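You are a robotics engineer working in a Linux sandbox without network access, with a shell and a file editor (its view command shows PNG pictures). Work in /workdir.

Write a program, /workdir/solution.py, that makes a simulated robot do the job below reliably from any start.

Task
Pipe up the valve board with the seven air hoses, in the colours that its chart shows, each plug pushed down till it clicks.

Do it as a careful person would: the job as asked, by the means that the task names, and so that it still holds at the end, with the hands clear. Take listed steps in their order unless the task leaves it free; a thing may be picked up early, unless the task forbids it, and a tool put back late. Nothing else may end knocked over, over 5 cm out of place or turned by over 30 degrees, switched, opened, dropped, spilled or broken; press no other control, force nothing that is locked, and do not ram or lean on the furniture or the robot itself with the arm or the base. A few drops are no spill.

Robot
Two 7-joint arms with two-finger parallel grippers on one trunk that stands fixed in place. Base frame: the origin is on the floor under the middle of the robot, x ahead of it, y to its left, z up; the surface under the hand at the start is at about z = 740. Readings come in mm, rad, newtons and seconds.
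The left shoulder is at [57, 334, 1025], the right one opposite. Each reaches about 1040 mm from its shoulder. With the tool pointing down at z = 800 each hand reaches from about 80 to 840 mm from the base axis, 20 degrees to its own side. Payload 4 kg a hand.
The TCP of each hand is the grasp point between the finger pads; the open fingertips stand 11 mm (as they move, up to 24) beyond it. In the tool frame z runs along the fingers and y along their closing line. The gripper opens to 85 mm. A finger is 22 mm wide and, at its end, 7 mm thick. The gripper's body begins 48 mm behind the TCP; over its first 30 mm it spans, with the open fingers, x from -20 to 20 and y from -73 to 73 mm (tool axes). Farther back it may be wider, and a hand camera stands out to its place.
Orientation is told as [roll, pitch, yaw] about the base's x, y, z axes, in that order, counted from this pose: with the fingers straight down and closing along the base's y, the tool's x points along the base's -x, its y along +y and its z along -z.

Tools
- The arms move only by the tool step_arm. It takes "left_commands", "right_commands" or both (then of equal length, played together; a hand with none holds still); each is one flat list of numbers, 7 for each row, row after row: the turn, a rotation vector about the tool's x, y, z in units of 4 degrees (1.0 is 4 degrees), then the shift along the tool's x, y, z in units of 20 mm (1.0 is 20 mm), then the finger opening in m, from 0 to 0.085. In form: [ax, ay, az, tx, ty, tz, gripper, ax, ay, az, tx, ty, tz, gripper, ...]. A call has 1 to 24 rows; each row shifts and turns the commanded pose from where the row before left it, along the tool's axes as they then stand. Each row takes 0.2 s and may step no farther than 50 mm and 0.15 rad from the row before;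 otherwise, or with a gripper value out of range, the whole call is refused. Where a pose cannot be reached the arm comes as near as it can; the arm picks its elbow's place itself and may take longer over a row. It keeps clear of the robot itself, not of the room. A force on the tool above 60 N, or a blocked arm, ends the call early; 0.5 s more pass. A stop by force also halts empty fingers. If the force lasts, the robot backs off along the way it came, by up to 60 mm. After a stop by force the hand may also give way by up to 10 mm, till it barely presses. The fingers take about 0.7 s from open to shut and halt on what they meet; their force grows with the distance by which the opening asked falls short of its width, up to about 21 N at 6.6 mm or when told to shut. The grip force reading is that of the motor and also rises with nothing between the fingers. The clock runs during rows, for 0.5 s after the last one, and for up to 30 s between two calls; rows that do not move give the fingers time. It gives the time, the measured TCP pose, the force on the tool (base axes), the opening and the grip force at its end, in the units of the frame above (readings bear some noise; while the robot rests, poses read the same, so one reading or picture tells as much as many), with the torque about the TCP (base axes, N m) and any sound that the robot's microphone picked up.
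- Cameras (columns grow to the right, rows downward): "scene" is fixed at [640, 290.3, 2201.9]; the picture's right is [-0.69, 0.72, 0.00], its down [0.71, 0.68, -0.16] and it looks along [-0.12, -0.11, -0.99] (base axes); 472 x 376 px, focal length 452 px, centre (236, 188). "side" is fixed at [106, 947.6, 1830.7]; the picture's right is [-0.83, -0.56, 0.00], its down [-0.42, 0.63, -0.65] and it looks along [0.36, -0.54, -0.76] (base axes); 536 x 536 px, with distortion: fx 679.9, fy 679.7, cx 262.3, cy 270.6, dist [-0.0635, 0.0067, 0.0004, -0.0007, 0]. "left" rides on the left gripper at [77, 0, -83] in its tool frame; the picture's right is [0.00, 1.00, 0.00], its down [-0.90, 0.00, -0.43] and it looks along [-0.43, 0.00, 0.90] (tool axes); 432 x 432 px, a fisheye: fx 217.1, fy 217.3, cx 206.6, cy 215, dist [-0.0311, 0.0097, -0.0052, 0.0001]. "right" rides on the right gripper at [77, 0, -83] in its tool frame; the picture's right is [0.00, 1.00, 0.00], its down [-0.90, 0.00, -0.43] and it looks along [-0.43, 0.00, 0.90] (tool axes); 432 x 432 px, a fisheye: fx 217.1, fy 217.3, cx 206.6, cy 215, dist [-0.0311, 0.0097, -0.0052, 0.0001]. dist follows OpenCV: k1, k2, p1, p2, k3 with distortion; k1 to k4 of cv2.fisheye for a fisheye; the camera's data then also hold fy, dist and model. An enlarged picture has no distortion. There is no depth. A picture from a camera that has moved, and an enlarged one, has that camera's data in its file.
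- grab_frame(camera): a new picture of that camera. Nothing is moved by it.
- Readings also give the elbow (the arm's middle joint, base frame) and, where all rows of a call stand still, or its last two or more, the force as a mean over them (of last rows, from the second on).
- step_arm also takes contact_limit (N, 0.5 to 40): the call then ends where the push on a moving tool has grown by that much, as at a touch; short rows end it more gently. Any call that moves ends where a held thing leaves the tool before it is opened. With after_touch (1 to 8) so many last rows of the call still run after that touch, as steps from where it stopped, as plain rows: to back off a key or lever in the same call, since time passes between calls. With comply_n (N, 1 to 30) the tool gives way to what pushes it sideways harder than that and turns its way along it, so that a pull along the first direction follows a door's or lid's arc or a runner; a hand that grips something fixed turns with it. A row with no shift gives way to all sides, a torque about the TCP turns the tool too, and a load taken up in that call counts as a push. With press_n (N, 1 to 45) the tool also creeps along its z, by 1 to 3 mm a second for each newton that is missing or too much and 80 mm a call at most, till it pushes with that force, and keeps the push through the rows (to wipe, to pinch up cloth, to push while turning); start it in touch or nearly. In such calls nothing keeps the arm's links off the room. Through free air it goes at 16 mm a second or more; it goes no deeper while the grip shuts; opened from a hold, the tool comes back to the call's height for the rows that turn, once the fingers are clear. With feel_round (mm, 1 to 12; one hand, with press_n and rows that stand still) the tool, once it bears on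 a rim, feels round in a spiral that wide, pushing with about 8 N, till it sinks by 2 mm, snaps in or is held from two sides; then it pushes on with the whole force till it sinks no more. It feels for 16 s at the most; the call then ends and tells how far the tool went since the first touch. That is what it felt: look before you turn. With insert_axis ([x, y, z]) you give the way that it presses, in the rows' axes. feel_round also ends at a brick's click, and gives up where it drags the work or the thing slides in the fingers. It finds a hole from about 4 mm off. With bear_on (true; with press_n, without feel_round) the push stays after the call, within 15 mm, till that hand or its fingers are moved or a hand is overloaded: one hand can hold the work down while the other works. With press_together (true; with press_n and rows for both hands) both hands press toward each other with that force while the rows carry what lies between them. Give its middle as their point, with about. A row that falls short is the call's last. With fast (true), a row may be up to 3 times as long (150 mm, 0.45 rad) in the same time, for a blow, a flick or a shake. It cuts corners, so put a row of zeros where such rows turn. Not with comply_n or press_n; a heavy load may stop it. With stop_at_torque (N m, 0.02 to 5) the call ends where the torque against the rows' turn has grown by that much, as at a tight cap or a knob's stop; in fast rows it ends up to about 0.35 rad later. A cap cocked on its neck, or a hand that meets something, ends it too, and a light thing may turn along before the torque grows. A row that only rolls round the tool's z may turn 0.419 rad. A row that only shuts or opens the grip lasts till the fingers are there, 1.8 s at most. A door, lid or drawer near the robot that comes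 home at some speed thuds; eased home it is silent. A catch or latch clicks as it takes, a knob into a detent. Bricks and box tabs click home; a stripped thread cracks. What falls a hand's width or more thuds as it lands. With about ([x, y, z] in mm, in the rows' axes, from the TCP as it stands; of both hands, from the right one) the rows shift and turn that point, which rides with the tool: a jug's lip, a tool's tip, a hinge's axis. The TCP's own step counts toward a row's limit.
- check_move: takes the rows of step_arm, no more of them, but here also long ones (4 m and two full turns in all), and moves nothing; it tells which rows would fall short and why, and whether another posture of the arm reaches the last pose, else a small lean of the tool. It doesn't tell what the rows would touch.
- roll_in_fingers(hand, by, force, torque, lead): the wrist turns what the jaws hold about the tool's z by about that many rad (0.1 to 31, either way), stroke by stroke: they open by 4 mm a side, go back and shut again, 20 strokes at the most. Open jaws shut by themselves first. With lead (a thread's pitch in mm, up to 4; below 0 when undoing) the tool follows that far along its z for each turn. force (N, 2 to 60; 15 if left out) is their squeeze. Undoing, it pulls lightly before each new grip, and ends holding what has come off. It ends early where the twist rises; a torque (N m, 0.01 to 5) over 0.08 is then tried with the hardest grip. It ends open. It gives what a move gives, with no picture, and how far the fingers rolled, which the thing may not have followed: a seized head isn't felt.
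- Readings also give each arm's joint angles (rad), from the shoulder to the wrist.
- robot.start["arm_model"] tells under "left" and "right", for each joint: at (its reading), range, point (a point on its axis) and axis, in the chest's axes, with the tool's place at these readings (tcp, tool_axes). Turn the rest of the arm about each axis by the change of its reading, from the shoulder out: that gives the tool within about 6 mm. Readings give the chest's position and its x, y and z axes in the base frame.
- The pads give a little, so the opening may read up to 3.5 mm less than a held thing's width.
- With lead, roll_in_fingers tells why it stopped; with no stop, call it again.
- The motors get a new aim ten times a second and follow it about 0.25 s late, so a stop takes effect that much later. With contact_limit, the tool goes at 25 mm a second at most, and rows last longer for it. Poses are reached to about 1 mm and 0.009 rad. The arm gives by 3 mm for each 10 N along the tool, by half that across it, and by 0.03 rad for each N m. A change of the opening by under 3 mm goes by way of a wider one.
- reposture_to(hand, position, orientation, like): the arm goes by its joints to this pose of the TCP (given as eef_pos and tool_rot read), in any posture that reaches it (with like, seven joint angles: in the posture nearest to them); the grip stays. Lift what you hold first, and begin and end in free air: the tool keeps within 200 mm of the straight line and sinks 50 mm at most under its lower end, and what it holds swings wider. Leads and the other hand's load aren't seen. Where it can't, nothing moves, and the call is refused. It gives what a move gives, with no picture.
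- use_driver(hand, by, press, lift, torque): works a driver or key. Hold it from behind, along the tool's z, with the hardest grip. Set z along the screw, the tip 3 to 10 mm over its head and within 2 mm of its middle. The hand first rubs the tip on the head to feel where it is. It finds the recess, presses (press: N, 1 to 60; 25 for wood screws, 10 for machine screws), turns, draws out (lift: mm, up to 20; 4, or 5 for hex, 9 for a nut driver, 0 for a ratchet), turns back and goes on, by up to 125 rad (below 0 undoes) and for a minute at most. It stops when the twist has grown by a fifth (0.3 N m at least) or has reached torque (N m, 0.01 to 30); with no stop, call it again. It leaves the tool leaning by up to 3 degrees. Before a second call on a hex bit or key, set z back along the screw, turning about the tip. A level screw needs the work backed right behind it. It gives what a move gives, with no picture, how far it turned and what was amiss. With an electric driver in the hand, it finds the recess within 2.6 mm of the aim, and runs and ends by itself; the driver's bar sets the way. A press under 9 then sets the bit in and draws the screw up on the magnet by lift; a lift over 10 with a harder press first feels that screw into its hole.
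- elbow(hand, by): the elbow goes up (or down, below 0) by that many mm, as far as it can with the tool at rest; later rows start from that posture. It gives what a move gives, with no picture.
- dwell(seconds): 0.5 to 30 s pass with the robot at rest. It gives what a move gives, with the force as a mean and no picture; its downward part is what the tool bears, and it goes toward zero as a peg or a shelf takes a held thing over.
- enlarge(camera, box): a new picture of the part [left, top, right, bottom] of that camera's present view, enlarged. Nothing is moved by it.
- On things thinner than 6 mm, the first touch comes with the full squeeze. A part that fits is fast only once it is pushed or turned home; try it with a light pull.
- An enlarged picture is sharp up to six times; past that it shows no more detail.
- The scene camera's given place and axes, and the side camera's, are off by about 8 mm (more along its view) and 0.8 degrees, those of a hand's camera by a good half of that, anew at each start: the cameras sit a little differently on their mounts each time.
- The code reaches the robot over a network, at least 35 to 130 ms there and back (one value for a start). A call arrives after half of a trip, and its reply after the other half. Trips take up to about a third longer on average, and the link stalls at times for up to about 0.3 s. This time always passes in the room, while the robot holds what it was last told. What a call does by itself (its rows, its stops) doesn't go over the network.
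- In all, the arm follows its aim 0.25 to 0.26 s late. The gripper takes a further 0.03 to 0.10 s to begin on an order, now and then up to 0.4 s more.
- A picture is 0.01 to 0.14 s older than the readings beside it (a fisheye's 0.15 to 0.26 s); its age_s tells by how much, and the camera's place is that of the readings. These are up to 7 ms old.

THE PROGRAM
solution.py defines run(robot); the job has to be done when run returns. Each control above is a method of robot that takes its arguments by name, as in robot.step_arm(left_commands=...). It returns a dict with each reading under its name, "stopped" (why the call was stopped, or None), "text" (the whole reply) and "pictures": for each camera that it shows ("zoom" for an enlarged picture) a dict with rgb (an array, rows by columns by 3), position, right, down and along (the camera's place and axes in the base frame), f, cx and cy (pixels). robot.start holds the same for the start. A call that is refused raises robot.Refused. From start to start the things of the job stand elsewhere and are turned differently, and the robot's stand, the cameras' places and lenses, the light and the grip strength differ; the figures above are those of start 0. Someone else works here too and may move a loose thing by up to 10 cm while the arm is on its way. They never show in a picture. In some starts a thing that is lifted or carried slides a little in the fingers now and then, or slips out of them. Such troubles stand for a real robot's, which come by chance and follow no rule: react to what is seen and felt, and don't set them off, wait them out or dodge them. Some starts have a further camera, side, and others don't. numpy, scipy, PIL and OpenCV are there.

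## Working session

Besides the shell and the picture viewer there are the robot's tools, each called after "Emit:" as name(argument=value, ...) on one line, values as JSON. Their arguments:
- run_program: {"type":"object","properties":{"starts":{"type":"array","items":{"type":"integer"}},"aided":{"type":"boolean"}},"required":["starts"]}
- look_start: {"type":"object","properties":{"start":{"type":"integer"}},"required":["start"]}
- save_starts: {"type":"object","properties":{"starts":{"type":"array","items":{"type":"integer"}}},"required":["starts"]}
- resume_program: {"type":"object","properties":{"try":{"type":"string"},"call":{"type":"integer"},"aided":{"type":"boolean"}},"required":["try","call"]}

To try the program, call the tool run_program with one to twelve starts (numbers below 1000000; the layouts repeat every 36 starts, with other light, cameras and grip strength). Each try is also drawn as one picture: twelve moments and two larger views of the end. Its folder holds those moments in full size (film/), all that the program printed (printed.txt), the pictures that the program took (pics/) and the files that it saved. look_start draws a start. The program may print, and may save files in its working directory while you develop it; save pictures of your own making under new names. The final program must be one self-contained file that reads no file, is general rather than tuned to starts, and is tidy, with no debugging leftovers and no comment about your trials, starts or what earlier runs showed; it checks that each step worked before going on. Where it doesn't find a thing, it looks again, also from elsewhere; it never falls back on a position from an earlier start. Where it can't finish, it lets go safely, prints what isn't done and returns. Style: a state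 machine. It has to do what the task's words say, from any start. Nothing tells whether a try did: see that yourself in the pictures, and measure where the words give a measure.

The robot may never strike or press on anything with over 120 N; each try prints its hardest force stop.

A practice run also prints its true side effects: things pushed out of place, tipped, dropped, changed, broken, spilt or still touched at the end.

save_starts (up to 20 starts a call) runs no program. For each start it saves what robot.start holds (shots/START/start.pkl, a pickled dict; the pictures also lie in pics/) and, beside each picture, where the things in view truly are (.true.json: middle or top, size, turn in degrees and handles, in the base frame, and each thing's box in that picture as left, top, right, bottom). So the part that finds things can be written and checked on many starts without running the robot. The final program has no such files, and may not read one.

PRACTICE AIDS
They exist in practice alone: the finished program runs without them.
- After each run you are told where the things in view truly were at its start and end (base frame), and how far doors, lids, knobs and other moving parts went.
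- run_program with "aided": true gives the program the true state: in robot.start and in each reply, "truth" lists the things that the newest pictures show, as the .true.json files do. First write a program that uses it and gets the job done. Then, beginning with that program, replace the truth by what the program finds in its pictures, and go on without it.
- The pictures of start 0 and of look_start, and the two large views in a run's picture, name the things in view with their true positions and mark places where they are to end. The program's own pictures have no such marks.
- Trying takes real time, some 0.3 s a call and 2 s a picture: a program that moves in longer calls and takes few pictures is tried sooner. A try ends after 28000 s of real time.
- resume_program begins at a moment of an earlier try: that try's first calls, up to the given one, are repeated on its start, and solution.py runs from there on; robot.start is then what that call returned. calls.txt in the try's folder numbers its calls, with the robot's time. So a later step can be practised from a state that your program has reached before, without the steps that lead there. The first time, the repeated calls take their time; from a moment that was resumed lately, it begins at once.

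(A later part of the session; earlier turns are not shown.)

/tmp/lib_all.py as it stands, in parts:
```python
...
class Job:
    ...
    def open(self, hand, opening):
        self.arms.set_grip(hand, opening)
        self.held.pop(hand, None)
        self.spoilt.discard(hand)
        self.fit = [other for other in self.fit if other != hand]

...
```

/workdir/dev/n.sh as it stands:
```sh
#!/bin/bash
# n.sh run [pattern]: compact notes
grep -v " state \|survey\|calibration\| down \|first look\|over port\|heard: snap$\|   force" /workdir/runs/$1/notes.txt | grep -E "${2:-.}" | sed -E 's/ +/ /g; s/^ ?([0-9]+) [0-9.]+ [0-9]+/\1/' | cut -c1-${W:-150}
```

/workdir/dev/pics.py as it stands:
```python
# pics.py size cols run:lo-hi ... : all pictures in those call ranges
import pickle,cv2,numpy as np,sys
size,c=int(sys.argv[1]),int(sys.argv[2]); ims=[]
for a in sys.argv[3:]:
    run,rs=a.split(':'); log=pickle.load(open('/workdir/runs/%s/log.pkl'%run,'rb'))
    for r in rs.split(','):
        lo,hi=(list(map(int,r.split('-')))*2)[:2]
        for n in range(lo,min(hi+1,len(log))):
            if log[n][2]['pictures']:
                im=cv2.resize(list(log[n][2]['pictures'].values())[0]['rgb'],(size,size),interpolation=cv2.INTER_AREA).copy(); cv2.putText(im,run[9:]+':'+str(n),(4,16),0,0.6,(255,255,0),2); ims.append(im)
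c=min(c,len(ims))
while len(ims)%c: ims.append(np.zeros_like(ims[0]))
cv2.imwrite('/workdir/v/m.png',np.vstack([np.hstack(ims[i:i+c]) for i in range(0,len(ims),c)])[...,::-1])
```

Emit:
run_program(starts=[2,5,13], aided=true)

```text
start 2: the program ran to its end; ended at 286 s after 160 calls; force stops 0; side effects: ah white2 a is still touched; ah white2 is still touched; picture: runs/026_start2/film.png
truly, at the start (base frame, mm): red air hose middle [480.0, 415.0, 744.0]; red hose plug middle [425.0, 314.0, 746.0], turned 160.0 degrees; red hose plug middle [466.0, 305.0, 746.0], turned 161.0 degrees; blue air hose middle [532.0, 409.0, 744.0]; blue hose plug middle [514.0, 298.0, 746.0], turned -4.0 degrees; blue hose plug middle [551.0, 298.0, 746.0], turned -2.0 degrees; blue air hose middle [602.0, -318.0, 743.0]; blue hose plug middle [585.0, -205.0, 746.0], turned 178.0 degrees; blue hose plug middle [625.0, -207.0, 746.0], turned -2.0 degrees; blue air hose middle [777.0, 453.0, 743.0]; blue hose plug middle [713.0, 359.0, 746.0], turned 155.0 degrees; blue hose plug middle [750.0, 343.0, 746.0], turned -24.0 degrees; white air hose middle [476.0, -300.0, 743.0]; white hose plug middle [461.0, -187.0, 746.0], turned 177.0 degrees; white hose plug middle [501.0, -189.0, 746.0], turned 177.0 degrees; white air hose middle [619.0, 425.0, 743.0]
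truly, at the end (base frame, mm): red air hose middle [529.0, 382.0, 743.0]; red hose plug middle [431.0, 319.0, 747.0], turned 129.0 degrees; red hose plug middle [462.0, 294.0, 747.0], turned 134.0 degrees; blue air hose middle [634.0, 71.0, 861.0]; blue hose plug middle [604.0, 140.0, 810.0], turned 102.0 degrees; blue hose plug middle [704.0, 61.0, 800.0], turned -160.0 degrees; blue air hose middle [601.0, -318.0, 743.0]; blue hose plug middle [579.0, -206.0, 747.0], turned 180.0 degrees; blue hose plug middle [628.0, -207.0, 747.0], turned -2.0 degrees; blue air hose middle [777.0, 453.0, 743.0]; blue hose plug middle [713.0, 359.0, 746.0], turned 155.0 degrees; blue hose plug middle [750.0, 343.0, 746.0], turned -24.0 degrees; white air hose middle [565.0, -183.0, 951.0]; white hose plug middle [566.0, -152.0, 1139.0], turned 85.0 degrees; white hose plug middle [604.0, -219.0, 763.0], turned 45.0 degrees; white air hose middle [619.0, 425.0, 743.0]
Not plugged in: 2B, RAM BACK, 1B, SLIDE BACK, 3A, CLAMP OUT, 1A, SLIDE OUT, 3B, CLAMP BACK, P, AIR

start 5: the program ran to its end; ended at 1031 s after 576 calls; force stops 0; side effects: none; picture: runs/026_start5/film.png
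truly, at the start (base frame, mm): red air hose middle [327.0, 366.0, 743.0]; red hose plug middle [337.0, 253.0, 746.0], turned -165.0 degrees; red hose plug middle [376.0, 264.0, 746.0], turned 16.0 degrees; blue air hose middle [476.0, 378.0, 745.0]; blue hose plug middle [445.0, 267.0, 746.0], turned -8.0 degrees; blue hose plug middle [484.0, 266.0, 746.0], turned -6.0 degrees; blue air hose middle [479.0, -336.0, 743.0]; blue hose plug middle [467.0, -223.0, 746.0], turned 176.0 degrees; blue hose plug middle [507.0, -226.0, 746.0], turned -4.0 degrees; blue air hose middle [617.0, 404.0, 743.0]; blue hose plug middle [603.0, 291.0, 746.0], turned -177.0 degrees; blue hose plug middle [643.0, 293.0, 746.0], turned 3.0 degrees; white air hose middle [394.0, -335.0, 743.0]; white hose plug middle [386.0, -221.0, 746.0], turned 174.0 degrees; white hose plug middle [425.0, -226.0, 746.0], turned 173.0 degrees; white air hose middle [527.0, 403.0, 744.0]
truly, at the end (base frame, mm): red air hose middle [546.0, 127.0, 815.0]; red hose plug middle [479.0, 165.0, 808.0], turned 81.0 degrees; red hose plug middle [604.0, 165.0, 800.0], turned -160.0 degrees; blue air hose middle [592.0, 23.0, 867.0]; blue hose plug middle [604.0, 110.0, 800.0], turned -7.0 degrees; blue hose plug middle [505.0, -10.0, 810.0], turned -117.0 degrees; blue air hose middle [555.0, -50.0, 854.0]; blue hose plug middle [504.0, -110.0, 810.0], turned 86.0 degrees; blue hose plug middle [604.0, -90.0, 800.0], turned -14.0 degrees; blue air hose middle [542.0, -6.0, 865.0]; blue hose plug middle [604.0, 10.0, 800.0], turned 76.0 degrees; blue hose plug middle [505.0, 90.0, 810.0], turned 48.0 degrees; white air hose middle [545.0, -95.0, 881.0]; white hose plug middle [459.0, -110.0, 810.0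], turned 90.0 degrees; white hose plug middle [604.0, -131.0, 800.0], turned -70.0 degrees; white air hose middle [541.0, -15.0, 859.0]
All seven hoses are plugged in.

start 13: the program ran to its end; ended at 803 s after 412 calls; force stops 0; side effects: ah blue3 a is still touched; picture: runs/026_start13/film.png
truly, at the start (base frame, mm): red air hose middle [461.0, 444.0, 743.0]; red hose plug middle [420.0, 338.0, 746.0], turned 169.0 degrees; red hose plug middle [460.0, 330.0, 746.0], turned -10.0 degrees; blue air hose middle [527.0, 450.0, 743.0]; blue hose plug middle [500.0, 340.0, 746.0], turned 176.0 degrees; blue hose plug middle [540.0, 337.0, 746.0], turned -3.0 degrees; blue air hose middle [441.0, -293.0, 744.0]; blue hose plug middle [476.0, -185.0, 746.0], turned 150.0 degrees; blue hose plug middle [518.0, -206.0, 746.0], turned 149.0 degrees; blue air hose middle [650.0, 424.0, 744.0]; blue hose plug middle [667.0, 315.0, 746.0], turned 18.0 degrees; blue hose plug middle [703.0, 320.0, 746.0], turned 20.0 degrees; white air hose middle [418.0, -316.0, 744.0]; white hose plug middle [387.0, -200.0, 746.0], turned -168.0 degrees; white hose plug middle [420.0, -210.0, 747.0], turned -155.0 degrees; white air hose middle [595.0, 420.0, 743.0]
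truly, at the end (base frame, mm): red air hose middle [461.0, 443.0, 743.0]; red hose plug middle [422.0, 337.0, 746.0], turned -9.0 degrees; red hose plug middle [460.0, 330.0, 747.0], turned 168.0 degrees; blue air hose middle [527.0, 450.0, 743.0]; blue hose plug middle [501.0, 340.0, 747.0], turned 19.0 degrees; blue hose plug middle [538.0, 337.0, 746.0], turned -4.0 degrees; blue air hose middle [612.0, -165.0, 950.0]; blue hose plug middle [630.0, -196.0, 1125.0], turned 25.0 degrees; blue hose plug middle [616.0, -181.0, 762.0], turned 16.0 degrees; blue air hose middle [649.0, 137.0, 840.0]; blue hose plug middle [654.0, 61.0, 800.0], turned 90.0 degrees; blue hose plug middle [555.0, 140.0, 810.0], turned 67.0 degrees; white air hose middle [640.0, -66.0, 785.0]; white hose plug middle [580.0, 42.0, 756.0], turned -150.0 degrees; white hose plug middle [552.0, -83.0, 757.0], turned -63.0 degrees; white air hose middle [583.0, 53.0, 812.0]
Not plugged in: 3A, CLAMP OUT, 1A, SLIDE OUT, 3B, CLAMP BACK, P, AIR
```

```bash
cd /workdir && dev/n.sh 026_start2 | head -80
```

```text
16 line 2A left 290 10 [-114.9 -96.4 190. ]
17 way 0 <blue [549.9 284.1 746.5] az-90 dip0 s0.80> left 0
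21 second look <blue [550.1 285. 750.8] az-93 dip-5 s0.79> | T-e [ 0.3 1.6 -3.7] tilt 90/95
27 hang left [ 528.4 292.9 1150.1 0. 55. 106.3] 10.0
35 expected <blue [524.8 305.2 752.2] az-180 dip90 s0.00>
37 taker sees <blue [510.5 318.3 753. ] az-132 dip86 s0.89> | T-e [ 2.9 -0. -0.4] tilt 4/4
43 in hand right taken <blue [ 6.3 0.9 33. ] az0 dip-56 sl34 s0.77> | T-e [ 0. -1.4 -0.6] tilt 5/8
44 hang right [ 518. 272.3 1072.6 0. -34. 35. ] 315.0
53 expected <blue [564.8 305.1 752.2] az-180 dip90 s0.00>
55 taker sees <blue [528.3 317.5 751.1] az-25 dip89 s0.53> | T-e [-1.1 1.4 1.4] tilt 1/1
57 taker sees <blue [527.3 318.9 750.7] az114 dip87 s1.00> | T-e [-0.6 1.7 1.9] tilt 1/3
63 in hand left taken <blue [ 9.1 0.2 32.3] az0 dip-59 sl31 s0.72> | T-e [ 0.1 -0.1 -0.5] tilt 1/4
67 in hand right -0.02 <blue [ 6.3 0. 33. ] az0 dip-56 sl34 s0.00> | T-e [ 0.6 0.3 -0.9] tilt 4/0
68 in hand left -0.01 <blue [ 9.1 0. 32.3] az0 dip-59 sl31 s0.00> | T-e [-0.2 0.1 -0.5] tilt 3/0
71 entered 2A [-0.5 0.9 7.3] [ 0.5 0.1 -1.5] True
72 pushed 2A [-0.7 0.6 -1.2] heard: snap [-1.3 -1.3 12.4]
79 cylinder RAM OUT 1 -39
82 in hand right -0.09 <blue [ 6.3 0. 33. ] az0 dip-56 sl34 s0.00> | T-e [-0.6 -0.4 -0.3] tilt 4/0
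84 entered RAM OUT [-0.4 0.7 10.3] [0.1 0.1 0.3] True
85 >> the right tool went since the first touch: [-1.1, -0.6, -5.6]
85 STOP stopped in row 1 (right hand): it sank and bears again, or is held from two sides; the commanded pose is now the measured one
85 felt RAM OUT [-1. 0. 4.7]
86 pushed RAM OUT [-0.7 -0. -1.2] heard: snap [-0.5 -0.5 13.8]
92 line 2B right -290 5 [-114.9 96.4 190. ]
93 way 0 <white [ 460.4 -171.9 746.5] az90 dip-0 s1.03> right 0
97 second look <white [ 462.3 -173.9 749.1] az87 dip-2 s1.00> | T-e [-0.7 -1.6 -2.7] tilt 90/92
101 hang right [ 484.1 -168.4 1148.3 0. 55. -90.5] 5.0
101 elbow right [ 39.4 57.3 84.1 43.4 143.9]
109 expected <white [ 484. -184.7 752.2] az-180 dip90 s0.00>
111 taker sees <white [ 452.4 -242.9 753.5] az-112 dip75 s0.84> | T-e [ 1.5 -0.9 -1.6] tilt 14/15
116 in hand left taken <white [ 4.6 0.1 34.6] az0 dip-46 sl44 s0.72> | T-e [ 1.1 -0.2 -1.6] tilt 19/24
121 in hand left taken <white [ 7.6 0.4 32.2] az0 dip-47 sl43 s0.70> | T-e [ 0. -0.8 0.4] tilt 25/27
122 TROUBLE the plug does not stand well for taking
123 line 2B right -290 5 [-114.9 96.4 190. ]
123 hang right [ 565. -168.5 1148.3 0. 55. -93.4] 5.0
124 elbow right [39.1 43.1 74.9 43.1 70.9]
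132 expected <white [ 564. -184.9 752.2] az-180 dip90 s0.00>
134 taker sees <white [ 584.3 -188.3 754. ] az30 dip79 s0.81> | T-e [ 2.6 -0.6 -2.3] tilt 13/11
140 in hand left taken <white [ 5.1 -0.2 36.6] az0 dip-54 sl36 s0.70> | T-e [-0.2 0.6 -0.7] tilt 7/5
146 in hand left taken <white [ 6.4 -0.1 35.3] az0 dip-48 sl42 s0.74> | T-e [ 0. 0.3 -1.5] tilt 5/11
151 TROUBLE the left hand has no plug in its fingers
152 elbow left [ 8.4 12.4 13.4 12.4 13.4]
153 line 2B right -290 5 [-114.9 96.4 190. ]
153 hang right [ 654.6 -172.6 1148.3 0. 55. -130.6] -20.0
153 elbow left [19.8 23.8 24.8 23.8 24.8]
154 >> left hand out of reach, approached as far as the arm can: row 1 (row 1: the arm would meet the other arm; short by 22.0 mm and 0.0 rad)
154 TROUBLE a hand was stopped on its way: out of reach
154 elbow left [16. 20. 21. 20. 21.]
155 >> left hand out of reach, approached as far as the arm can: row 1 (row 1: the arm would meet the other arm; short by 9.0 mm and 0.0 rad)
155 TROUBLE a hand was stopped on its way: out of reach
155 elbow left [16.1 20.1 21.1 20.1 21.1]
156 >> left hand out of reach, approached as far as the arm can: row 1 (row 1: the arm would meet the other arm; short by 9.0 mm and 0.0 rad)
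156 TROUBLE a hand was stopped on its way: out of reach
156 elbow left [16. 20. 21. 20. 21.]
157 >> left hand out of reach, approached as far as the arm can: row 1 (row 1: the arm would meet the other arm; short by 9.0 mm and 0.0 rad)
157 TROUBLE a hand was stopped on its way: out of reach
157 elbow left [16. 20. 21. 20. 21.]
158 >> left hand out of reach, approached as far as the arm can: row 1 (row 1: the arm would meet the other arm; short by 9.0 mm and 0.0 rad)
158 TROUBLE a hand was stopped on its way: out of reach
158 elbow left [16.1 20.1 21.1 20.1 21.1]
159 >> left hand out of reach, approached as far as the arm can: row 1 (row 1: the arm would meet the other arm; short by 10.0 mm and 0.0 rad)
159 TROUBLE a hand was stopped on its way: out of reach
159 elbow left [16.1 20.1 21.1 20.1 21.1]
160 >> left hand out of reach, approached as far as the arm can: row 1 (row 1: the arm would meet the other arm; short by 9.0 mm and 0.0 rad)
160 TROUBLE a hand was stopped on its way: out of reach
```

```bash
cd /workdir && dev/n.sh 026_start13 "TROUBLE|line|STOP|>>|pushed|felt|SLID|CRASH" | head -60; echo; dev/n.sh 026_start5 "TROUBLE|line|STOP|>>|felt|SLID|CRASH" | head -60
```

```text
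16 line 2A left 270 10 [-114.9 -96.4 190. ]
71 pushed 2A [-0.6 0.4 0.3] heard: snap [-2.3 1.4 16.4]
85 >> the right tool went since the first touch: [-3.2, 1.6, -4.2]
85 felt RAM OUT [-1.7 0.6 3.8]
86 pushed RAM OUT [-1.6 0.7 -0.1] heard: snap [ 3.2 -11.5 25.7]
92 line 2B right -280 -10 [-76.6 64.3 225. ]
143 pushed 2B [-0.6 -0.2 0.2] heard: snap [-4.9 -2.5 13.2]
157 >> the left tool went since the first touch: [-0.7, 0.3, -5.3]
157 STOP stopped in row 1 (left hand): it sank and bears again, or is held from two sides; the commanded pose is now the measured one
157 felt RAM BACK [-0.8 -0.1 6.6]
158 pushed RAM BACK [-1. -0.3 1. ] heard: snap [ 1.6 0.2 -0.5]
164 line 1B left 270 10 [-114.9 -96.4 190. ]
184 TROUBLE the plug does not stand well for taking
185 line 1B left 270 10 [-114.9 -96.4 190. ]
227 >> the left tool went since the first touch: [-1.5, 0.7, -3.4]
227 STOP stopped in row 1 (left hand): it sank and bears again, or is held from two sides; the commanded pose is now the measured one
227 felt 1B [-0.8 0.8 6. ]
228 pushed 1B [-0.5 0.8 0.8] heard: snap [-0.3 2.7 20.2]
235 cylinder SLIDE BACK 6 26
241 entered SLIDE BACK [-0.1 -0.4 12.2] [-1. -1.1 0.3] True
242 >> the right tool went since the first touch: [-1.2, -0.1, -5.8]
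242 STOP stopped in row 1 (right hand): it sank and bears again, or is held from two sides; the commanded pose is now the measured one
242 felt SLIDE BACK [-1.1 -0.1 6. ]
243 pushed SLIDE BACK [-1.2 -0. 0.3] heard: snap [-2.4 -3.5 22.8]
249 line 3A right -270 -10 [-76.6 64.3 225. ]
274 TROUBLE the left hand has no plug in its fingers
276 line 3A right -270 -10 [-76.6 64.3 225. ]
292 TROUBLE no plug is seen to stand under the hose
293 line 3A right -270 -10 [-76.6 64.3 225. ]
309 TROUBLE no plug is seen to stand under the hose
310 line 3A right -270 -10 [-76.6 64.3 225. ]
327 TROUBLE no plug is seen to stand under the hose
328 line 3A right -270 -10 [-76.6 64.3 225. ]
344 TROUBLE no plug is seen to stand under the hose
345 line 3A right -270 -10 [-76.6 64.3 225. ]
370 TROUBLE the plug does not come to sit well in the fingers
371 line 3A right -270 -10 [-76.6 64.3 225. ]
383 TROUBLE the plug does not stand well for taking
384 line 3A right -270 -10 [-76.6 64.3 225. ]
400 TROUBLE no plug is seen to stand under the hose
401 line 3A right -270 -10 [-76.6 64.3 225. ]
412 TROUBLE the plug does not stand well for taking

16 line 2A left 270 10 [-76.6 -64.3 225. ]
85 >> the right tool went since the first touch: [-1.1, -1.0, -5.1]
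85 STOP stopped in row 1 (right hand): it sank and bears again, or is held from two sides; the commanded pose is now the measured one
85 felt RAM OUT [-0.7 -0.4 5.4]
92 line 2B right -270 -10 [-76.6 64.3 225. ]
151 >> the right tool went since the first touch: [0.4, -0.5, -5.3]
151 STOP stopped in row 1 (right hand): it sank and bears again, or is held from two sides; the commanded pose is now the measured one
151 felt 2B [-0.2 -0.2 3.6]
166 >> the left tool went since the first touch: [-0.1, 1.0, -3.9]
166 STOP stopped in row 1 (left hand): it sank and bears again, or is held from two sides; the commanded pose is now the measured one
166 felt RAM BACK [ 0.3 -0.5 4.3]
173 line 1B left 270 10 [-76.6 -64.3 225. ]
227 >> the left tool went since the first touch: [-1.2, 0.4, -3.7]
227 STOP stopped in row 1 (left hand): it sank and bears again, or is held from two sides; the commanded pose is now the measured one
227 felt 1B [-0.7 -1.2 4.9]
235 cylinder SLIDE BACK -4 26
241 entered SLIDE BACK [ 0.4 0.8 11.3] [0.1 0.2 0.7] True
242 >> the right tool went since the first touch: [-2.8, -1.4, -6.0]
242 STOP stopped in row 1 (right hand): it sank and bears again, or is held from two sides; the commanded pose is now the measured one
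242 felt SLIDE BACK [-2.2 -0.8 5.1]
243 pushed SLIDE BACK [-2. -0.8 -0.4] heard: snap [ 1. 0.8 -0.3]
249 line 3A right -270 -10 [-76.6 64.3 225. ]
305 >> the right tool went since the first touch: [0.1, -1.0, -5.5]
305 STOP stopped in row 1 (right hand): it sank and bears again, or is held from two sides; the commanded pose is now the measured one
305 felt 3A [-0.1 -1.2 4.3]
326 line 1A left 270 10 [-114.9 -96.4 190. ]
379 >> the left tool went since the first touch: [-1.1, 0.5, -3.6]
379 STOP stopped in row 1 (left hand): it sank and bears again, or is held from two sides; the commanded pose is now the measured one
379 felt 1A [-1.1 0.6 4.1]
387 cylinder SLIDE OUT 10 50
393 entered SLIDE OUT [ 0.1 -0.6 9. ] [ 0.9 -1.6 -0.5] True
394 >> the right tool went since the first touch: [-1.4, -1.3, -4.7]
394 felt SLIDE OUT [-1.3 -1. 3. ]
395 pushed SLIDE OUT [-0.7 -1.1 -1. ] heard: snap [-3.5 -2.3 32. ]
401 line 3B right -270 -10 [-114.9 96.4 190. ]
446 TROUBLE no plug is seen to stand under the hose
447 line 3B right -270 -10 [-114.9 96.4 190. ]
473 >> the right tool went since the first touch: [-0.9, -2.2, -5.9]
473 STOP stopped in row 1 (right hand): it sank and bears again, or is held from two sides; the commanded pose is now the measured one
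473 felt 3B [-0.1 -2.2 5. ]
488 >> the left tool went since the first touch: [-3.6, -0.3, -5.7]
488 STOP stopped in row 1 (left hand): it sank and bears again, or is held from two sides; the commanded pose is now the measured one
488 felt CLAMP BACK [-2. -0.9 5.5]
496 line P left 270 25 [-114.9 -96.4 190. ]
554 >> the left tool went since the first touch: [-0.9, 0.6, -3.8]
554 STOP stopped in row 1 (left hand): it sank and bears again, or is held from two sides; the commanded pose is now the measured one
554 felt P [-1.2 0.3 5. ]
569 >> the right tool went since the first touch: [-0.8, -1.1, -3.7]
569 STOP stopped in row 1 (right hand): it sank and bears again, or is held from two sides; the commanded pose is now the measured one
569 felt AIR [-2.1 -1.2 4. ]
```

```bash
cd /workdir && sed -n '/ line 2B/,/line 3A/p' runs/026_start13/notes.txt | grep -v " state \|survey\|first look\| down " | sed -E 's/ +/ /g' | cut -c1-170 | head -90; grep -c pop runs/026_start13/notes.txt
```

```text
 92 185.6 359 line 2B right -280 -10 [-76.6 64.3 225. ]
 93 185.6 361 way 0 <white [ 623.3 -165.1 746.5] az70 dip-0 s1.01> right 0
 97 190.1 367 second look <white [ 623.9 -164.6 747.8] az73 dip-2 s0.87>
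103 196.7 378 hang right [ 645.6 -171.9 1146.8 0. 55. -130.3] -10.0
108 213.9 419 elbow left [ 9.5 13.5 14.5 13.5 14.5]
110 219.1 434 expected <white [ 634.9 -184.6 750.5] az-180 dip90 s0.00>
112 221.0 440 taker sees <white [ 619.2 -207.5 751.1] az-12 dip83 s0.74>
117 226.5 456 in hand left taken <white [ 9.6 0. 31.1] az0 dip-56 sl34 s0.77>
118 228.7 460 hang left [ 462.3 -175.6 1071.2 0. -33.9 -10. ] -280.0
118 228.7 460 elbow left [20.4 24.4 25.4 24.4 25.4]
118 228.7 460 elbow right [20.4 63.3 84.4 4. 5. ]
127 250.7 516 expected <white [ 514.9 -184.8 750.5] az-180 dip90 s0.00>
129 252.5 521 taker sees <white [ 503.1 -183.1 750.8] az-173 dip88 s0.95>
135 258.7 532 in hand right taken <white [ 9.1 0.2 32.9] az0 dip-63 sl27 s0.69>
139 267.3 557 in hand left -0.06 <white [ 9.6 0. 31.1] az0 dip-56 sl34 s0.00>
140 267.3 559 in hand right -0.06 <white [ 9.1 0. 32.9] az0 dip-63 sl27 s0.00>
142 270.4 564 entered 2B [-0.7 -0.2 7.8] [-0.3 0.5 -4.2] True
143 271.9 568 >> heard: snap
143 271.9 568 force right [-4.9, -2.5, 13.2]
143 271.9 568 pushed 2B [-0.6 -0.2 0.2] heard: snap [-4.9 -2.5 13.2]
150 288.7 596 cylinder RAM BACK 17 -33
153 293.5 611 in hand left -0.08 <white [ 9.6 0. 31.1] az0 dip-56 sl34 s0.00>
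156 296.8 619 entered RAM BACK [ 0.4 -0.8 12.3] [0.4 0. 1.2] True
157 299.3 624 >> the left tool went since the first touch: [-0.7, 0.3, -5.3]
157 299.3 624 STOP stopped in row 1 (left hand): it sank and bears again, or is held from two sides; the commanded pose is now the measured one
157 299.3 624 felt RAM BACK [-0.8 -0.1 6.6]
158 301.0 628 >> heard: snap
158 301.0 628 pushed RAM BACK [-1. -0.3 1. ] heard: snap [ 1.6 0.2 -0.5]
164 313.0 643 line 1B left 270 10 [-114.9 -96.4 190. ]
165 313.0 645 way 0 <white [610. 296.2 746.5] az-90 dip0 s1.08> left 0
169 317.4 652 second look <white [609.2 297.2 747.2] az-92 dip-4 s0.87>
174 323.1 661 hang left [ 518. 291.7 1147.9 0. 55. 106.3] 10.0
182 347.3 724 expected <white [514.1 305.2 750.5] az-180 dip90 s0.00>
184 349.0 728 taker sees <white [510.4 307.9 752.1] az-120 dip80 s0.79>
184 349.0 728 TROUBLE the plug does not stand well for taking
185 351.3 732 line 1B left 270 10 [-114.9 -96.4 190. ]
185 351.3 732 hang left [ 479.3 337.1 1147.9 0. 55. 112.1] 35.0
194 377.5 792 expected <white [474. 350.1 750.5] az-180 dip90 s0.00>
196 379.2 796 taker sees <white [462.7 366.3 750.5] az-143 dip85 s0.87>
202 385.3 808 in hand right taken <white [10.5 0.4 32.5] az0 dip-62 sl28 s0.74>
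203 387.6 813 hang right [ 393.3 276.5 1073.7 0. -27.7 35. ] 295.0
212 408.3 870 expected <white [434.1 305.1 750.5] az-180 dip90 s0.00>
214 410.0 876 taker sees <white [411.1 318. 751.3] az91 dip86 s0.96>
219 415.5 888 in hand left taken <white [ 8.1 -0.2 32.6] az0 dip-65 sl25 s0.74>
223 424.5 917 in hand right -0.09 <white [10.5 0. 32.5] az0 dip-62 sl28 s0.00>
224 424.5 920 in hand left -0.07 <white [ 8.1 -0. 32.6] az0 dip-65 sl25 s0.00>
226 427.6 929 entered 1B [-0.4 0.6 10.5] [-0.3 0.2 -0.8] True
227 435.0 955 >> the left tool went since the first touch: [-1.5, 0.7, -3.4]
227 435.0 955 STOP stopped in row 1 (left hand): it sank and bears again, or is held from two sides; the commanded pose is now the measured one
227 435.0 955 felt 1B [-0.8 0.8 6. ]
228 436.5 960 >> heard: snap
228 436.5 960 force left [-0.3, 2.7, 20.2]
228 436.5 960 pushed 1B [-0.5 0.8 0.8] heard: snap [-0.3 2.7 20.2]
235 451.8 1002 cylinder SLIDE BACK 6 26
238 455.9 1014 in hand right -0.1 <white [10.5 0. 32.5] az0 dip-62 sl28 s0.00>
241 459.1 1022 entered SLIDE BACK [-0.1 -0.4 12.2] [-1. -1.1 0.3] True
242 462.2 1029 >> the right tool went since the first touch: [-1.2, -0.1, -5.8]
242 462.2 1029 STOP stopped in row 1 (right hand): it sank and bears again, or is held from two sides; the commanded pose is now the measured one
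242 462.2 1029 felt SLIDE BACK [-1.1 -0.1 6. ]
243 463.7 1032 >> heard: snap
243 463.7 1032 force right [-2.4, -3.5, 22.8]
243 463.7 1032 pushed SLIDE BACK [-1.2 -0. 0.3] heard: snap [-2.4 -3.5 22.8]
249 476.0 1046 line 3A right -270 -10 [-76.6 64.3 225. ]
0
```

View /workdir/runs/026_start13/film.png

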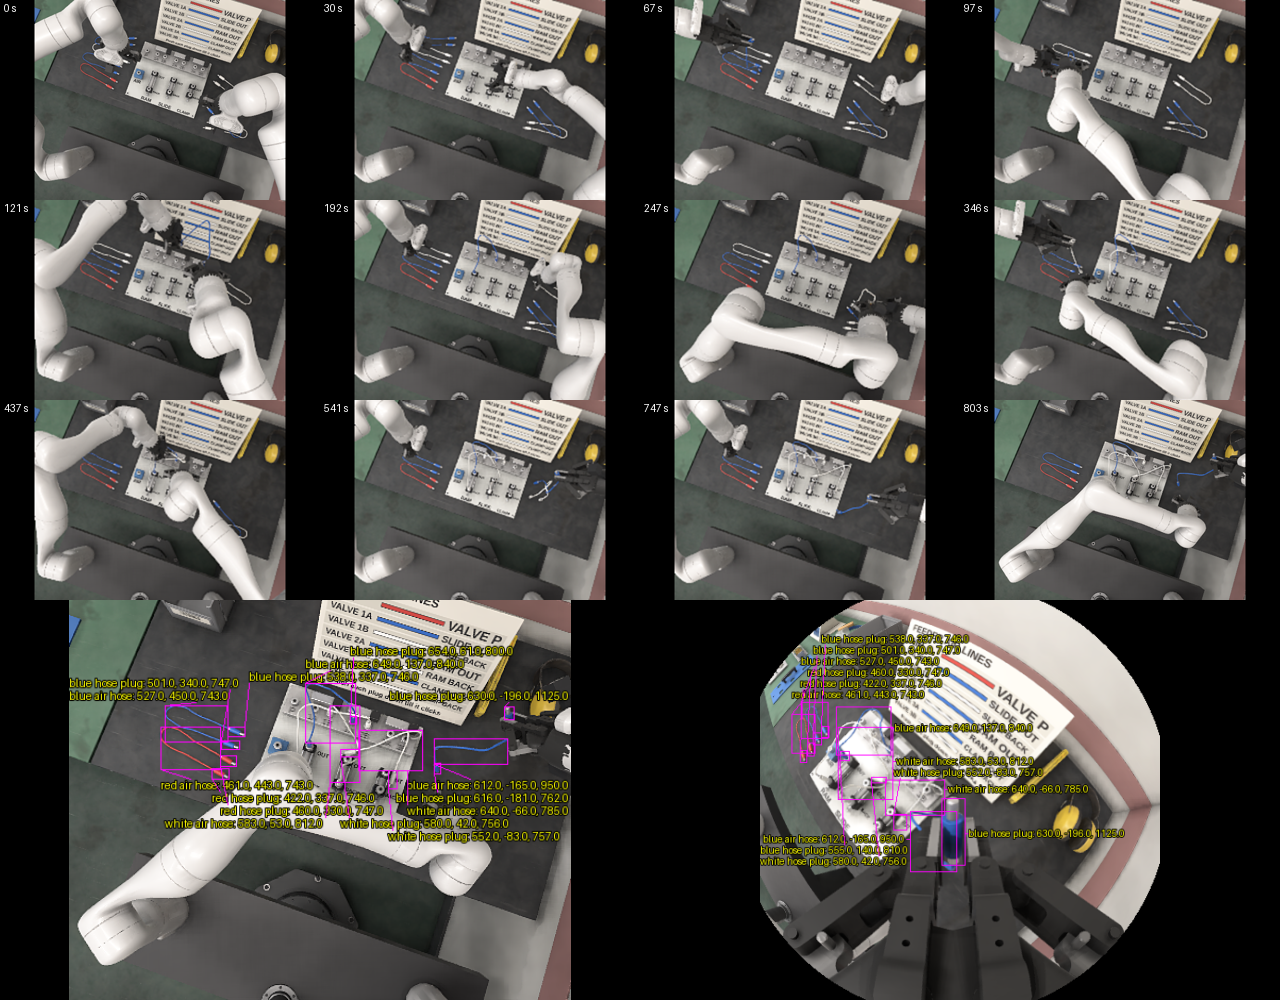

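```bash
cd /workdir && W=125 dev/n.sh 026_start13 | sed -n '/line 3A/,$p' | grep -v " line \|elbow" | head -60; python3 dev/pics.py 256 5 026_start13:248-292
```

```text
250 way 2 <blue [ 481.5 -175.2 746.5] az60 dip-0 s0.66> right 0
254 second look <blue [ 482.3 -175.2 745.7] az61 dip-1 s1.00> | T-e [-0.7 0.3 0.4] tilt 90/91
260 hang right [ 474.9 -166.9 1146.4 0. 55. -90.1] -10.0
267 expected <blue [ 474.9 -184.9 750.5] az-180 dip90 s0.00>
269 taker sees <blue [ 553.6 -203.4 751.6] az-47 dip77 s0.56> | T-e [-1.9 -0.6 0.2] tilt 15/13
274 TROUBLE the left hand has no plug in its fingers
276 hang right [ 555.8 -166.8 1146.4 0. 55. -93.1] -10.0
284 expected <blue [ 554.9 -184.8 750.5] az-180 dip90 s0.00>
286 taker sees <blue [ 646.6 -157.4 743.4] az132 dip76 s0.37> | T-e [-19.5 -6.6 8.5] tilt 13/14
288 taker sees <blue [ 647.3 -157.5 742.8] az133 dip77 s0.37> | T-e [-20.1 -6.5 9. ] tilt 13/13
290 taker sees <blue [ 630.7 -162.8 752. ] az83 dip78 s0.42> | T-e [-1.4 -0.9 -0.3] tilt 13/12
292 taker sees <blue [ 638.4 -160.4 745.5] az168 dip63 s0.27> | T-e [-14.6 -4.5 7.3] tilt 13/27
292 TROUBLE no plug is seen to stand under the hose
293 hang right [ 646.5 -170.9 1146.4 0. 55. -130.3] -10.0
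301 expected <blue [ 634.9 -184.6 750.5] az-180 dip90 s0.00>
303 taker sees <blue [ 734.6 -209.7 746.4] az59 dip83 s0.18> | T-e [-10.9 -4.2 5.2] tilt 15/7
305 taker sees <blue [ 743.3 -212.3 743.4] az33 dip84 s0.24> | T-e [-19.3 -2.1 8.1] tilt 15/6
307 taker sees <blue [ 745.1 -212.2 742.5] az38 dip85 s0.24> | T-e [-21.3 -2.2 9.1] tilt 15/5
309 taker sees <blue [ 745.9 -212.6 740.7] az38 dip86 s0.26> | T-e [-22.2 -1.9 10.8] tilt 15/4
309 TROUBLE no plug is seen to stand under the hose
310 hang right [ 620.9 -202.6 1142.5 0. 35. -133.8] -10.0
319 expected <blue [ 594.9 -229.7 750.5] az-180 dip90 s0.00>
321 taker sees <blue [ 594.9 -229.7 750.5] az0 dip90 s0.00>
323 taker sees <blue [ 594.9 -229.7 750.5] az0 dip90 s0.00>
325 taker sees <blue [ 594.9 -229.7 750.5] az0 dip90 s0.00>
327 taker sees <blue [ 594.9 -229.7 750.5] az0 dip90 s0.00>
327 TROUBLE no plug is seen to stand under the hose
328 hang right [ 646.5 -170.9 1146.4 0. 55. -130.3] -10.0
336 expected <blue [ 634.9 -184.6 750.5] az-180 dip90 s0.00>
338 taker sees <blue [ 634.9 -184.6 750.5] az0 dip90 s0.00>
340 taker sees <blue [ 634.9 -184.6 750.5] az0 dip90 s0.00>
342 taker sees <blue [ 634.9 -184.6 750.5] az0 dip90 s0.00>
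344 taker sees <blue [ 634.9 -184.6 750.5] az0 dip90 s0.00>
344 TROUBLE no plug is seen to stand under the hose
345 hang right [ 540. -201.9 1142.5 0. 35. -131.9] -10.0
353 expected <blue [ 514.9 -229.8 750.5] az-180 dip90 s0.00>
355 taker sees <blue [ 581.7 -288.1 749.5] az-5 dip73 s0.67> | T-e [-4.4 0.8 2.5] tilt 18/17
361 in hand left taken <blue [ 9.8 -0.8 34.2] az0 dip-90 sl0 s0.39> | T-e [-17.4 3.5 9.5] tilt 25/39
365 in hand left taken <blue [ 8.8 -0.6 36.8] az180 dip-81 sl-9 s0.41> | T-e [-19. 2.4 6.2] tilt 22/48
369 in hand left taken <blue [ 8.5 -0.8 37.4] az180 dip-81 sl-9 s0.42> | T-e [-18.5 2.6 5.5] tilt 22/48
370 TROUBLE the plug does not come to sit well in the fingers
371 hang right [ 555.8 -166.8 1146.4 0. 55. -93.1] -10.0
379 expected <blue [ 554.9 -184.8 750.5] az-180 dip90 s0.00>
381 taker sees <blue [ 535.4 -173.2 742.2] az-134 dip53 s0.48> | T-e [-10.2 1.2 9.7] tilt 34/37
383 taker sees <blue [ 528. -172.8 750.8] az-111 dip55 s1.00> | T-e [-0.3 -0.4 0.8] tilt 34/35
383 TROUBLE the plug does not stand well for taking
384 hang right [ 474.9 -166.9 1146.4 0. 55. -90.1] -10.0
392 expected <blue [ 474.9 -184.9 750.5] az-180 dip90 s0.00>
394 taker sees <blue [ 449.8 -158. 768.8] az5 dip65 s0.22> | T-e [ 2. -0.6 -17.2] tilt 25/25
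396 taker sees <blue [ 457.6 -160.4 740.1] az-63 dip84 s0.39> | T-e [-14.1 -7.6 9.5] tilt 31/6
398 taker sees <blue [ 436.8 -164.6 776.4] az-94 dip72 s0.21> | T-e [ 7.9 1.1 -24.4] tilt 24/18
400 taker sees <blue [ 436.2 -164.6 776.6] az-85 dip73 s0.20> | T-e [ 6.1 -6.7 -26.6] tilt 31/17
400 TROUBLE no plug is seen to stand under the hose
401 hang right [ 620.9 -202.6 1142.5 0. 35. -133.8] -10.0
410 expected <blue [ 594.9 -229.7 750.5] az-180 dip90 s0.00>
412 taker sees <blue [ 613. -185.7 752.5] az-117 dip61 s0.88> | T-e [ 0.4 -0.2 -0.6] tilt 27/29
412 TROUBLE the plug does not stand well for taking
```

View /workdir/v/m.png

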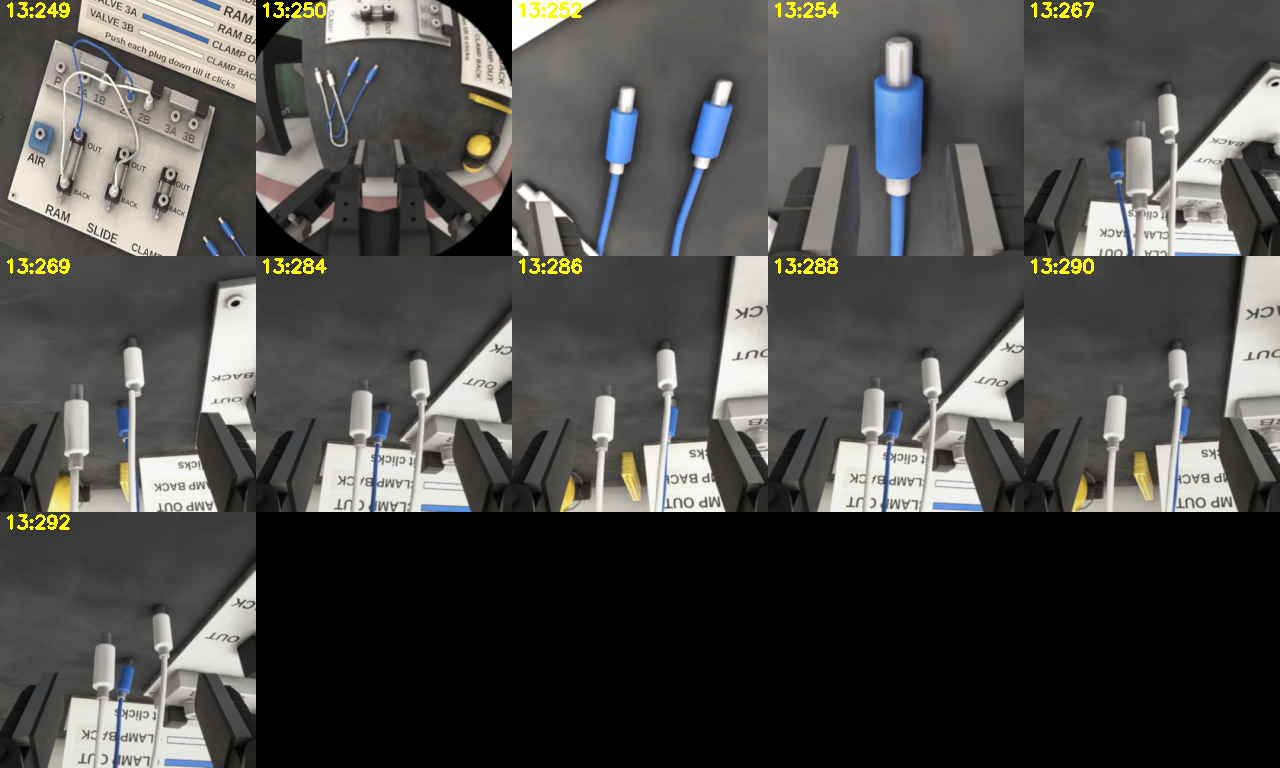

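```bash
cd /workdir && ls runs/026_start13/film runs/026_start13 | head -40; python3 - <<'E'
import cv2,glob,numpy as np
fs=sorted(glob.glob('/workdir/runs/026_start13/film/*'))
ims=[cv2.imread(f) for f in fs]
print([i.shape for i in ims])
E
```

```text
runs/026_start13:
calls.txt
film
film.png
log.pkl
notes.txt
pics
printed.txt
solution.py
states.pkl

runs/026_start13/film:
00_0s.png
01_30s.png
02_67s.png
03_97s.png
04_121s.png
05_192s.png
06_247s.png
07_346s.png
08_437s.png
09_541s.png
10_747s.png
11_803s.png
[(400, 640, 3), (400, 640, 3), (400, 640, 3), (400, 640, 3), (400, 640, 3), (400, 640, 3), (400, 640, 3), (400, 640, 3), (400, 640, 3), (400, 640, 3), (400, 640, 3), (400, 640, 3)]
```

```bash
cd /workdir && python3 - <<'E'
import cv2,glob,numpy as np
fs=sorted(glob.glob('/workdir/runs/026_start13/film/*'))
ims=[cv2.resize(cv2.imread(fs[i])[100:300,370:570],None,fx=2.2,fy=2.2,interpolation=cv2.INTER_CUBIC) for i in (9,10,11)]
cv2.imwrite('v/m.png',np.hstack(ims))
E
python3 - <<'E'
import pickle,numpy as np
log=pickle.load(open('/workdir/runs/026_start13/log.pkl','rb'))
for n in range(255,300):
    r=log[n][2]
    if log[n][0]=='step_arm' and 'truth' in r:
        T=[(t['name'][:9],np.round(t['centre']).astype(int).tolist()) for t in r['truth'] if t['centre'][1]<-60 and 'hose' in t['name']]
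        print(n,np.round(r['right_eef_pos']),T)
E
```

```text
255 [ 476. -187.  778.] [('blue air ', [441, -293, 744]), ('blue hose', [476, -185, 746]), ('blue hose', [518, -206, 746]), ('white air', [418, -316, 744]), ('white hos', [387, -200, 746]), ('white hos', [420, -210, 747])]
256 [ 476. -188.  780.] [('blue air ', [441, -293, 744]), ('blue hose', [476, -185, 746]), ('blue hose', [518, -206, 746]), ('white air', [418, -316, 744]), ('white hos', [387, -200, 746]), ('white hos', [420, -210, 747])]
257 [ 476. -188.  779.] [('blue air ', [441, -293, 744]), ('blue hose', [476, -185, 746]), ('blue hose', [518, -206, 746]), ('white air', [418, -316, 744]), ('white hos', [387, -200, 746]), ('white hos', [420, -210, 747])]
258 [ 476. -187.  764.] [('blue air ', [441, -293, 744]), ('blue hose', [476, -185, 746]), ('blue hose', [518, -206, 746]), ('white air', [418, -316, 744]), ('white hos', [387, -200, 746]), ('white hos', [420, -210, 747])]
259 [ 476. -188.  764.] [('blue air ', [441, -293, 744]), ('blue hose', [477, -186, 746]), ('blue hose', [518, -206, 747]), ('white air', [418, -316, 744]), ('white hos', [387, -200, 747]), ('white hos', [420, -210, 747])]
260 [ 477. -187.  814.] [('blue air ', [443, -289, 756]), ('blue hose', [477, -185, 796]), ('blue hose', [517, -205, 747]), ('white air', [418, -314, 749]), ('white hos', [387, -200, 747]), ('white hos', [420, -210, 751])]
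261 [ 477. -189. 1341.] [('blue air ', [485, -174, 1142]), ('blue hose', [477, -173, 1332]), ('blue hose', [512, -139, 952]), ('white air', [466, -175, 1086]), ('white hos', [441, -147, 980]), ('white hos', [414, -185, 1025])]
262 [ 475. -170. 1191.] [('blue air ', [492, -184, 991]), ('blue hose', [475, -154, 1182]), ('blue hose', [532, -189, 799]), ('white air', [477, -194, 931]), ('white hos', [459, -177, 819]), ('white hos', [433, -220, 870])]
263 [ 476. -168. 1146.] [('blue air ', [505, -195, 949]), ('blue hose', [476, -152, 1138]), ('blue hose', [571, -227, 766]), ('white air', [492, -203, 886]), ('white hos', [477, -188, 770]), ('white hos', [455, -225, 821])]
264 [ 476. -169. 1155.] [('blue air ', [494, -172, 955]), ('blue hose', [476, -153, 1147]), ('blue hose', [539, -158, 764]), ('white air', [481, -179, 889]), ('white hos', [462, -163, 774]), ('white hos', [449, -204, 824])]
265 [ 476. -169. 1146.] [('blue air ', [510, -167, 948]), ('blue hose', [476, -153, 1137]), ('blue hose', [578, -143, 763]), ('white air', [502, -173, 880]), ('white hos', [490, -159, 764]), ('white hos', [473, -195, 813])]
266 [ 476. -169. 1146.] [('blue air ', [491, -184, 948]), ('blue hose', [476, -153, 1137]), ('blue hose', [550, -202, 763]), ('white air', [473, -190, 881]), ('white hos', [456, -176, 764]), ('white hos', [431, -204, 817])]
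268 [ 476. -169. 1146.] [('blue air ', [490, -185, 948]), ('blue hose', [476, -153, 1137]), ('blue hose', [550, -202, 763]), ('white air', [470, -191, 881]), ('white hos', [452, -180, 764]), ('white hos', [429, -207, 817])]
270 [ 476. -169. 1146.] [('blue air ', [508, -182, 948]), ('blue hose', [476, -153, 1137]), ('blue hose', [560, -196, 763]), ('white air', [505, -190, 879]), ('white hos', [485, -174, 764]), ('white hos', [501, -221, 809])]
271 [ 476. -169. 1146.] [('blue air ', [525, -187, 950]), ('blue hose', [476, -153, 1137]), ('blue hose', [565, -198, 763]), ('white air', [535, -200, 878]), ('white hos', [504, -184, 763]), ('white hos', [537, -226, 806])]
272 [ 476. -169. 1146.] [('blue air ', [525, -188, 950]), ('blue hose', [476, -153, 1137]), ('blue hose', [565, -198, 763]), ('white air', [535, -201, 879]), ('white hos', [508, -185, 763]), ('white hos', [537, -227, 808])]
273 [ 476. -169. 1146.] [('blue air ', [525, -188, 950]), ('blue hose', [476, -153, 1137]), ('blue hose', [565, -198, 763]), ('white air', [536, -201, 880]), ('white hos', [510, -186, 763]), ('white hos', [538, -227, 808])]
274 [ 476. -169. 1146.] [('blue air ', [530, -181, 951]), ('blue hose', [476, -153, 1137]), ('blue hose', [599, -167, 765]), ('white air', [538, -195, 879]), ('white hos', [509, -195, 764]), ('white hos', [540, -213, 808])]
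275 [ 476. -169. 1146.] [('blue air ', [529, -182, 951]), ('blue hose', [476, -153, 1137]), ('blue hose', [596, -177, 764]), ('white air', [538, -197, 879]), ('white hos', [512, -193, 763]), ('white hos', [537, -228, 809])]
276 [ 476. -169. 1146.] [('blue air ', [507, -185, 949]), ('blue hose', [476, -153, 1137]), ('blue hose', [567, -186, 764]), ('white air', [504, -198, 877]), ('white hos', [502, -191, 763]), ('white hos', [488, -222, 803])]
277 [ 476. -169. 1146.] [('blue air ', [490, -192, 948]), ('blue hose', [476, -153, 1137]), ('blue hose', [540, -227, 763]), ('white air', [472, -193, 874]), ('white hos', [443, -180, 763]), ('white hos', [444, -202, 802])]
278 [ 476. -169. 1341.] [('blue air ', [486, -168, 1137]), ('blue hose', [477, -153, 1332]), ('blue hose', [520, -159, 940]), ('white air', [472, -162, 1062]), ('white hos', [458, -130, 948]), ('white hos', [435, -165, 998])]
279 [ 557. -169. 1190.] [('blue air ', [585, -176, 988]), ('blue hose', [557, -153, 1181]), ('blue hose', [643, -175, 796]), ('white air', [580, -178, 910]), ('white hos', [577, -162, 793]), ('white hos', [556, -188, 843])]
280 [ 557. -168. 1144.] [('blue air ', [572, -188, 948]), ('blue hose', [558, -152, 1136]), ('blue hose', [623, -193, 764]), ('white air', [556, -195, 873]), ('white hos', [517, -189, 763]), ('white hos', [533, -212, 800])]
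281 [ 556. -169. 1154.] [('blue air ', [570, -178, 954]), ('blue hose', [557, -153, 1146]), ('blue hose', [615, -165, 764]), ('white air', [556, -182, 878]), ('white hos', [539, -162, 763]), ('white hos', [529, -200, 808])]
282 [ 557. -169. 1146.] [('blue air ', [572, -184, 949]), ('blue hose', [558, -153, 1137]), ('blue hose', [617, -167, 763]), ('white air', [559, -189, 874]), ('white hos', [539, -162, 764]), ('white hos', [534, -206, 800])]
283 [ 557. -168. 1145.] [('blue air ', [574, -183, 948]), ('blue hose', [558, -152, 1136]), ('blue hose', [628, -166, 763]), ('white air', [561, -189, 873]), ('white hos', [539, -162, 764]), ('white hos', [536, -205, 799])]
285 [ 557. -168. 1145.] [('blue air ', [575, -183, 948]), ('blue hose', [558, -152, 1136]), ('blue hose', [629, -166, 763]), ('white air', [561, -189, 873]), ('white hos', [539, -162, 764]), ('white hos', [536, -205, 799])]
287 [ 557. -168. 1145.] [('blue air ', [575, -183, 948]), ('blue hose', [558, -152, 1136]), ('blue hose', [629, -166, 763]), ('white air', [561, -189, 873]), ('white hos', [539, -162, 764]), ('white hos', [536, -205, 799])]
289 [ 557. -168. 1145.] [('blue air ', [575, -183, 948]), ('blue hose', [558, -153, 1136]), ('blue hose', [629, -166, 763]), ('white air', [561, -189, 873]), ('white hos', [539, -162, 764]), ('white hos', [536, -205, 799])]
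291 [ 557. -169. 1145.] [('blue air ', [575, -183, 948]), ('blue hose', [558, -153, 1136]), ('blue hose', [629, -166, 763]), ('white air', [561, -189, 873]), ('white hos', [539, -162, 764]), ('white hos', [536, -205, 799])]
293 [ 557. -169. 1145.] [('blue air ', [575, -183, 948]), ('blue hose', [558, -153, 1136]), ('blue hose', [629, -166, 763]), ('white air', [561, -189, 873]), ('white hos', [539, -162, 764]), ('white hos', [536, -205, 799])]
294 [ 557. -168. 1145.] [('blue air ', [575, -183, 948]), ('blue hose', [558, -152, 1136]), ('blue hose', [629, -166, 763]), ('white air', [561, -189, 873]), ('white hos', [538, -162, 764]), ('white hos', [536, -205, 799])]
295 [ 557. -169. 1340.] [('blue air ', [560, -178, 1136]), ('blue hose', [567, -157, 1331]), ('blue hose', [597, -184, 939]), ('white air', [543, -182, 1058]), ('white hos', [522, -165, 941]), ('white hos', [505, -198, 998])]
296 [ 647. -173. 1190.] [('blue air ', [675, -187, 989]), ('blue hose', [657, -161, 1182]), ('blue hose', [738, -198, 798]), ('white air', [673, -193, 909]), ('white hos', [670, -180, 790]), ('white hos', [653, -213, 844])]
297 [ 648. -172. 1144.] [('blue air ', [657, -186, 948]), ('blue hose', [658, -160, 1136]), ('blue hose', [711, -187, 764]), ('white air', [646, -190, 871]), ('white hos', [656, -174, 762]), ('white hos', [624, -206, 799])]
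298 [ 648. -173. 1154.] [('blue air ', [666, -191, 953]), ('blue hose', [657, -161, 1145]), ('blue hose', [723, -208, 764]), ('white air', [657, -192, 876]), ('white hos', [644, -170, 764]), ('white hos', [632, -199, 807])]
299 [ 647. -174. 1144.] [('blue air ', [662, -198, 948]), ('blue hose', [657, -162, 1136]), ('blue hose', [722, -212, 763]), ('white air', [652, -199, 873]), ('white hos', [644, -170, 764]), ('white hos', [623, -202, 799])]
```

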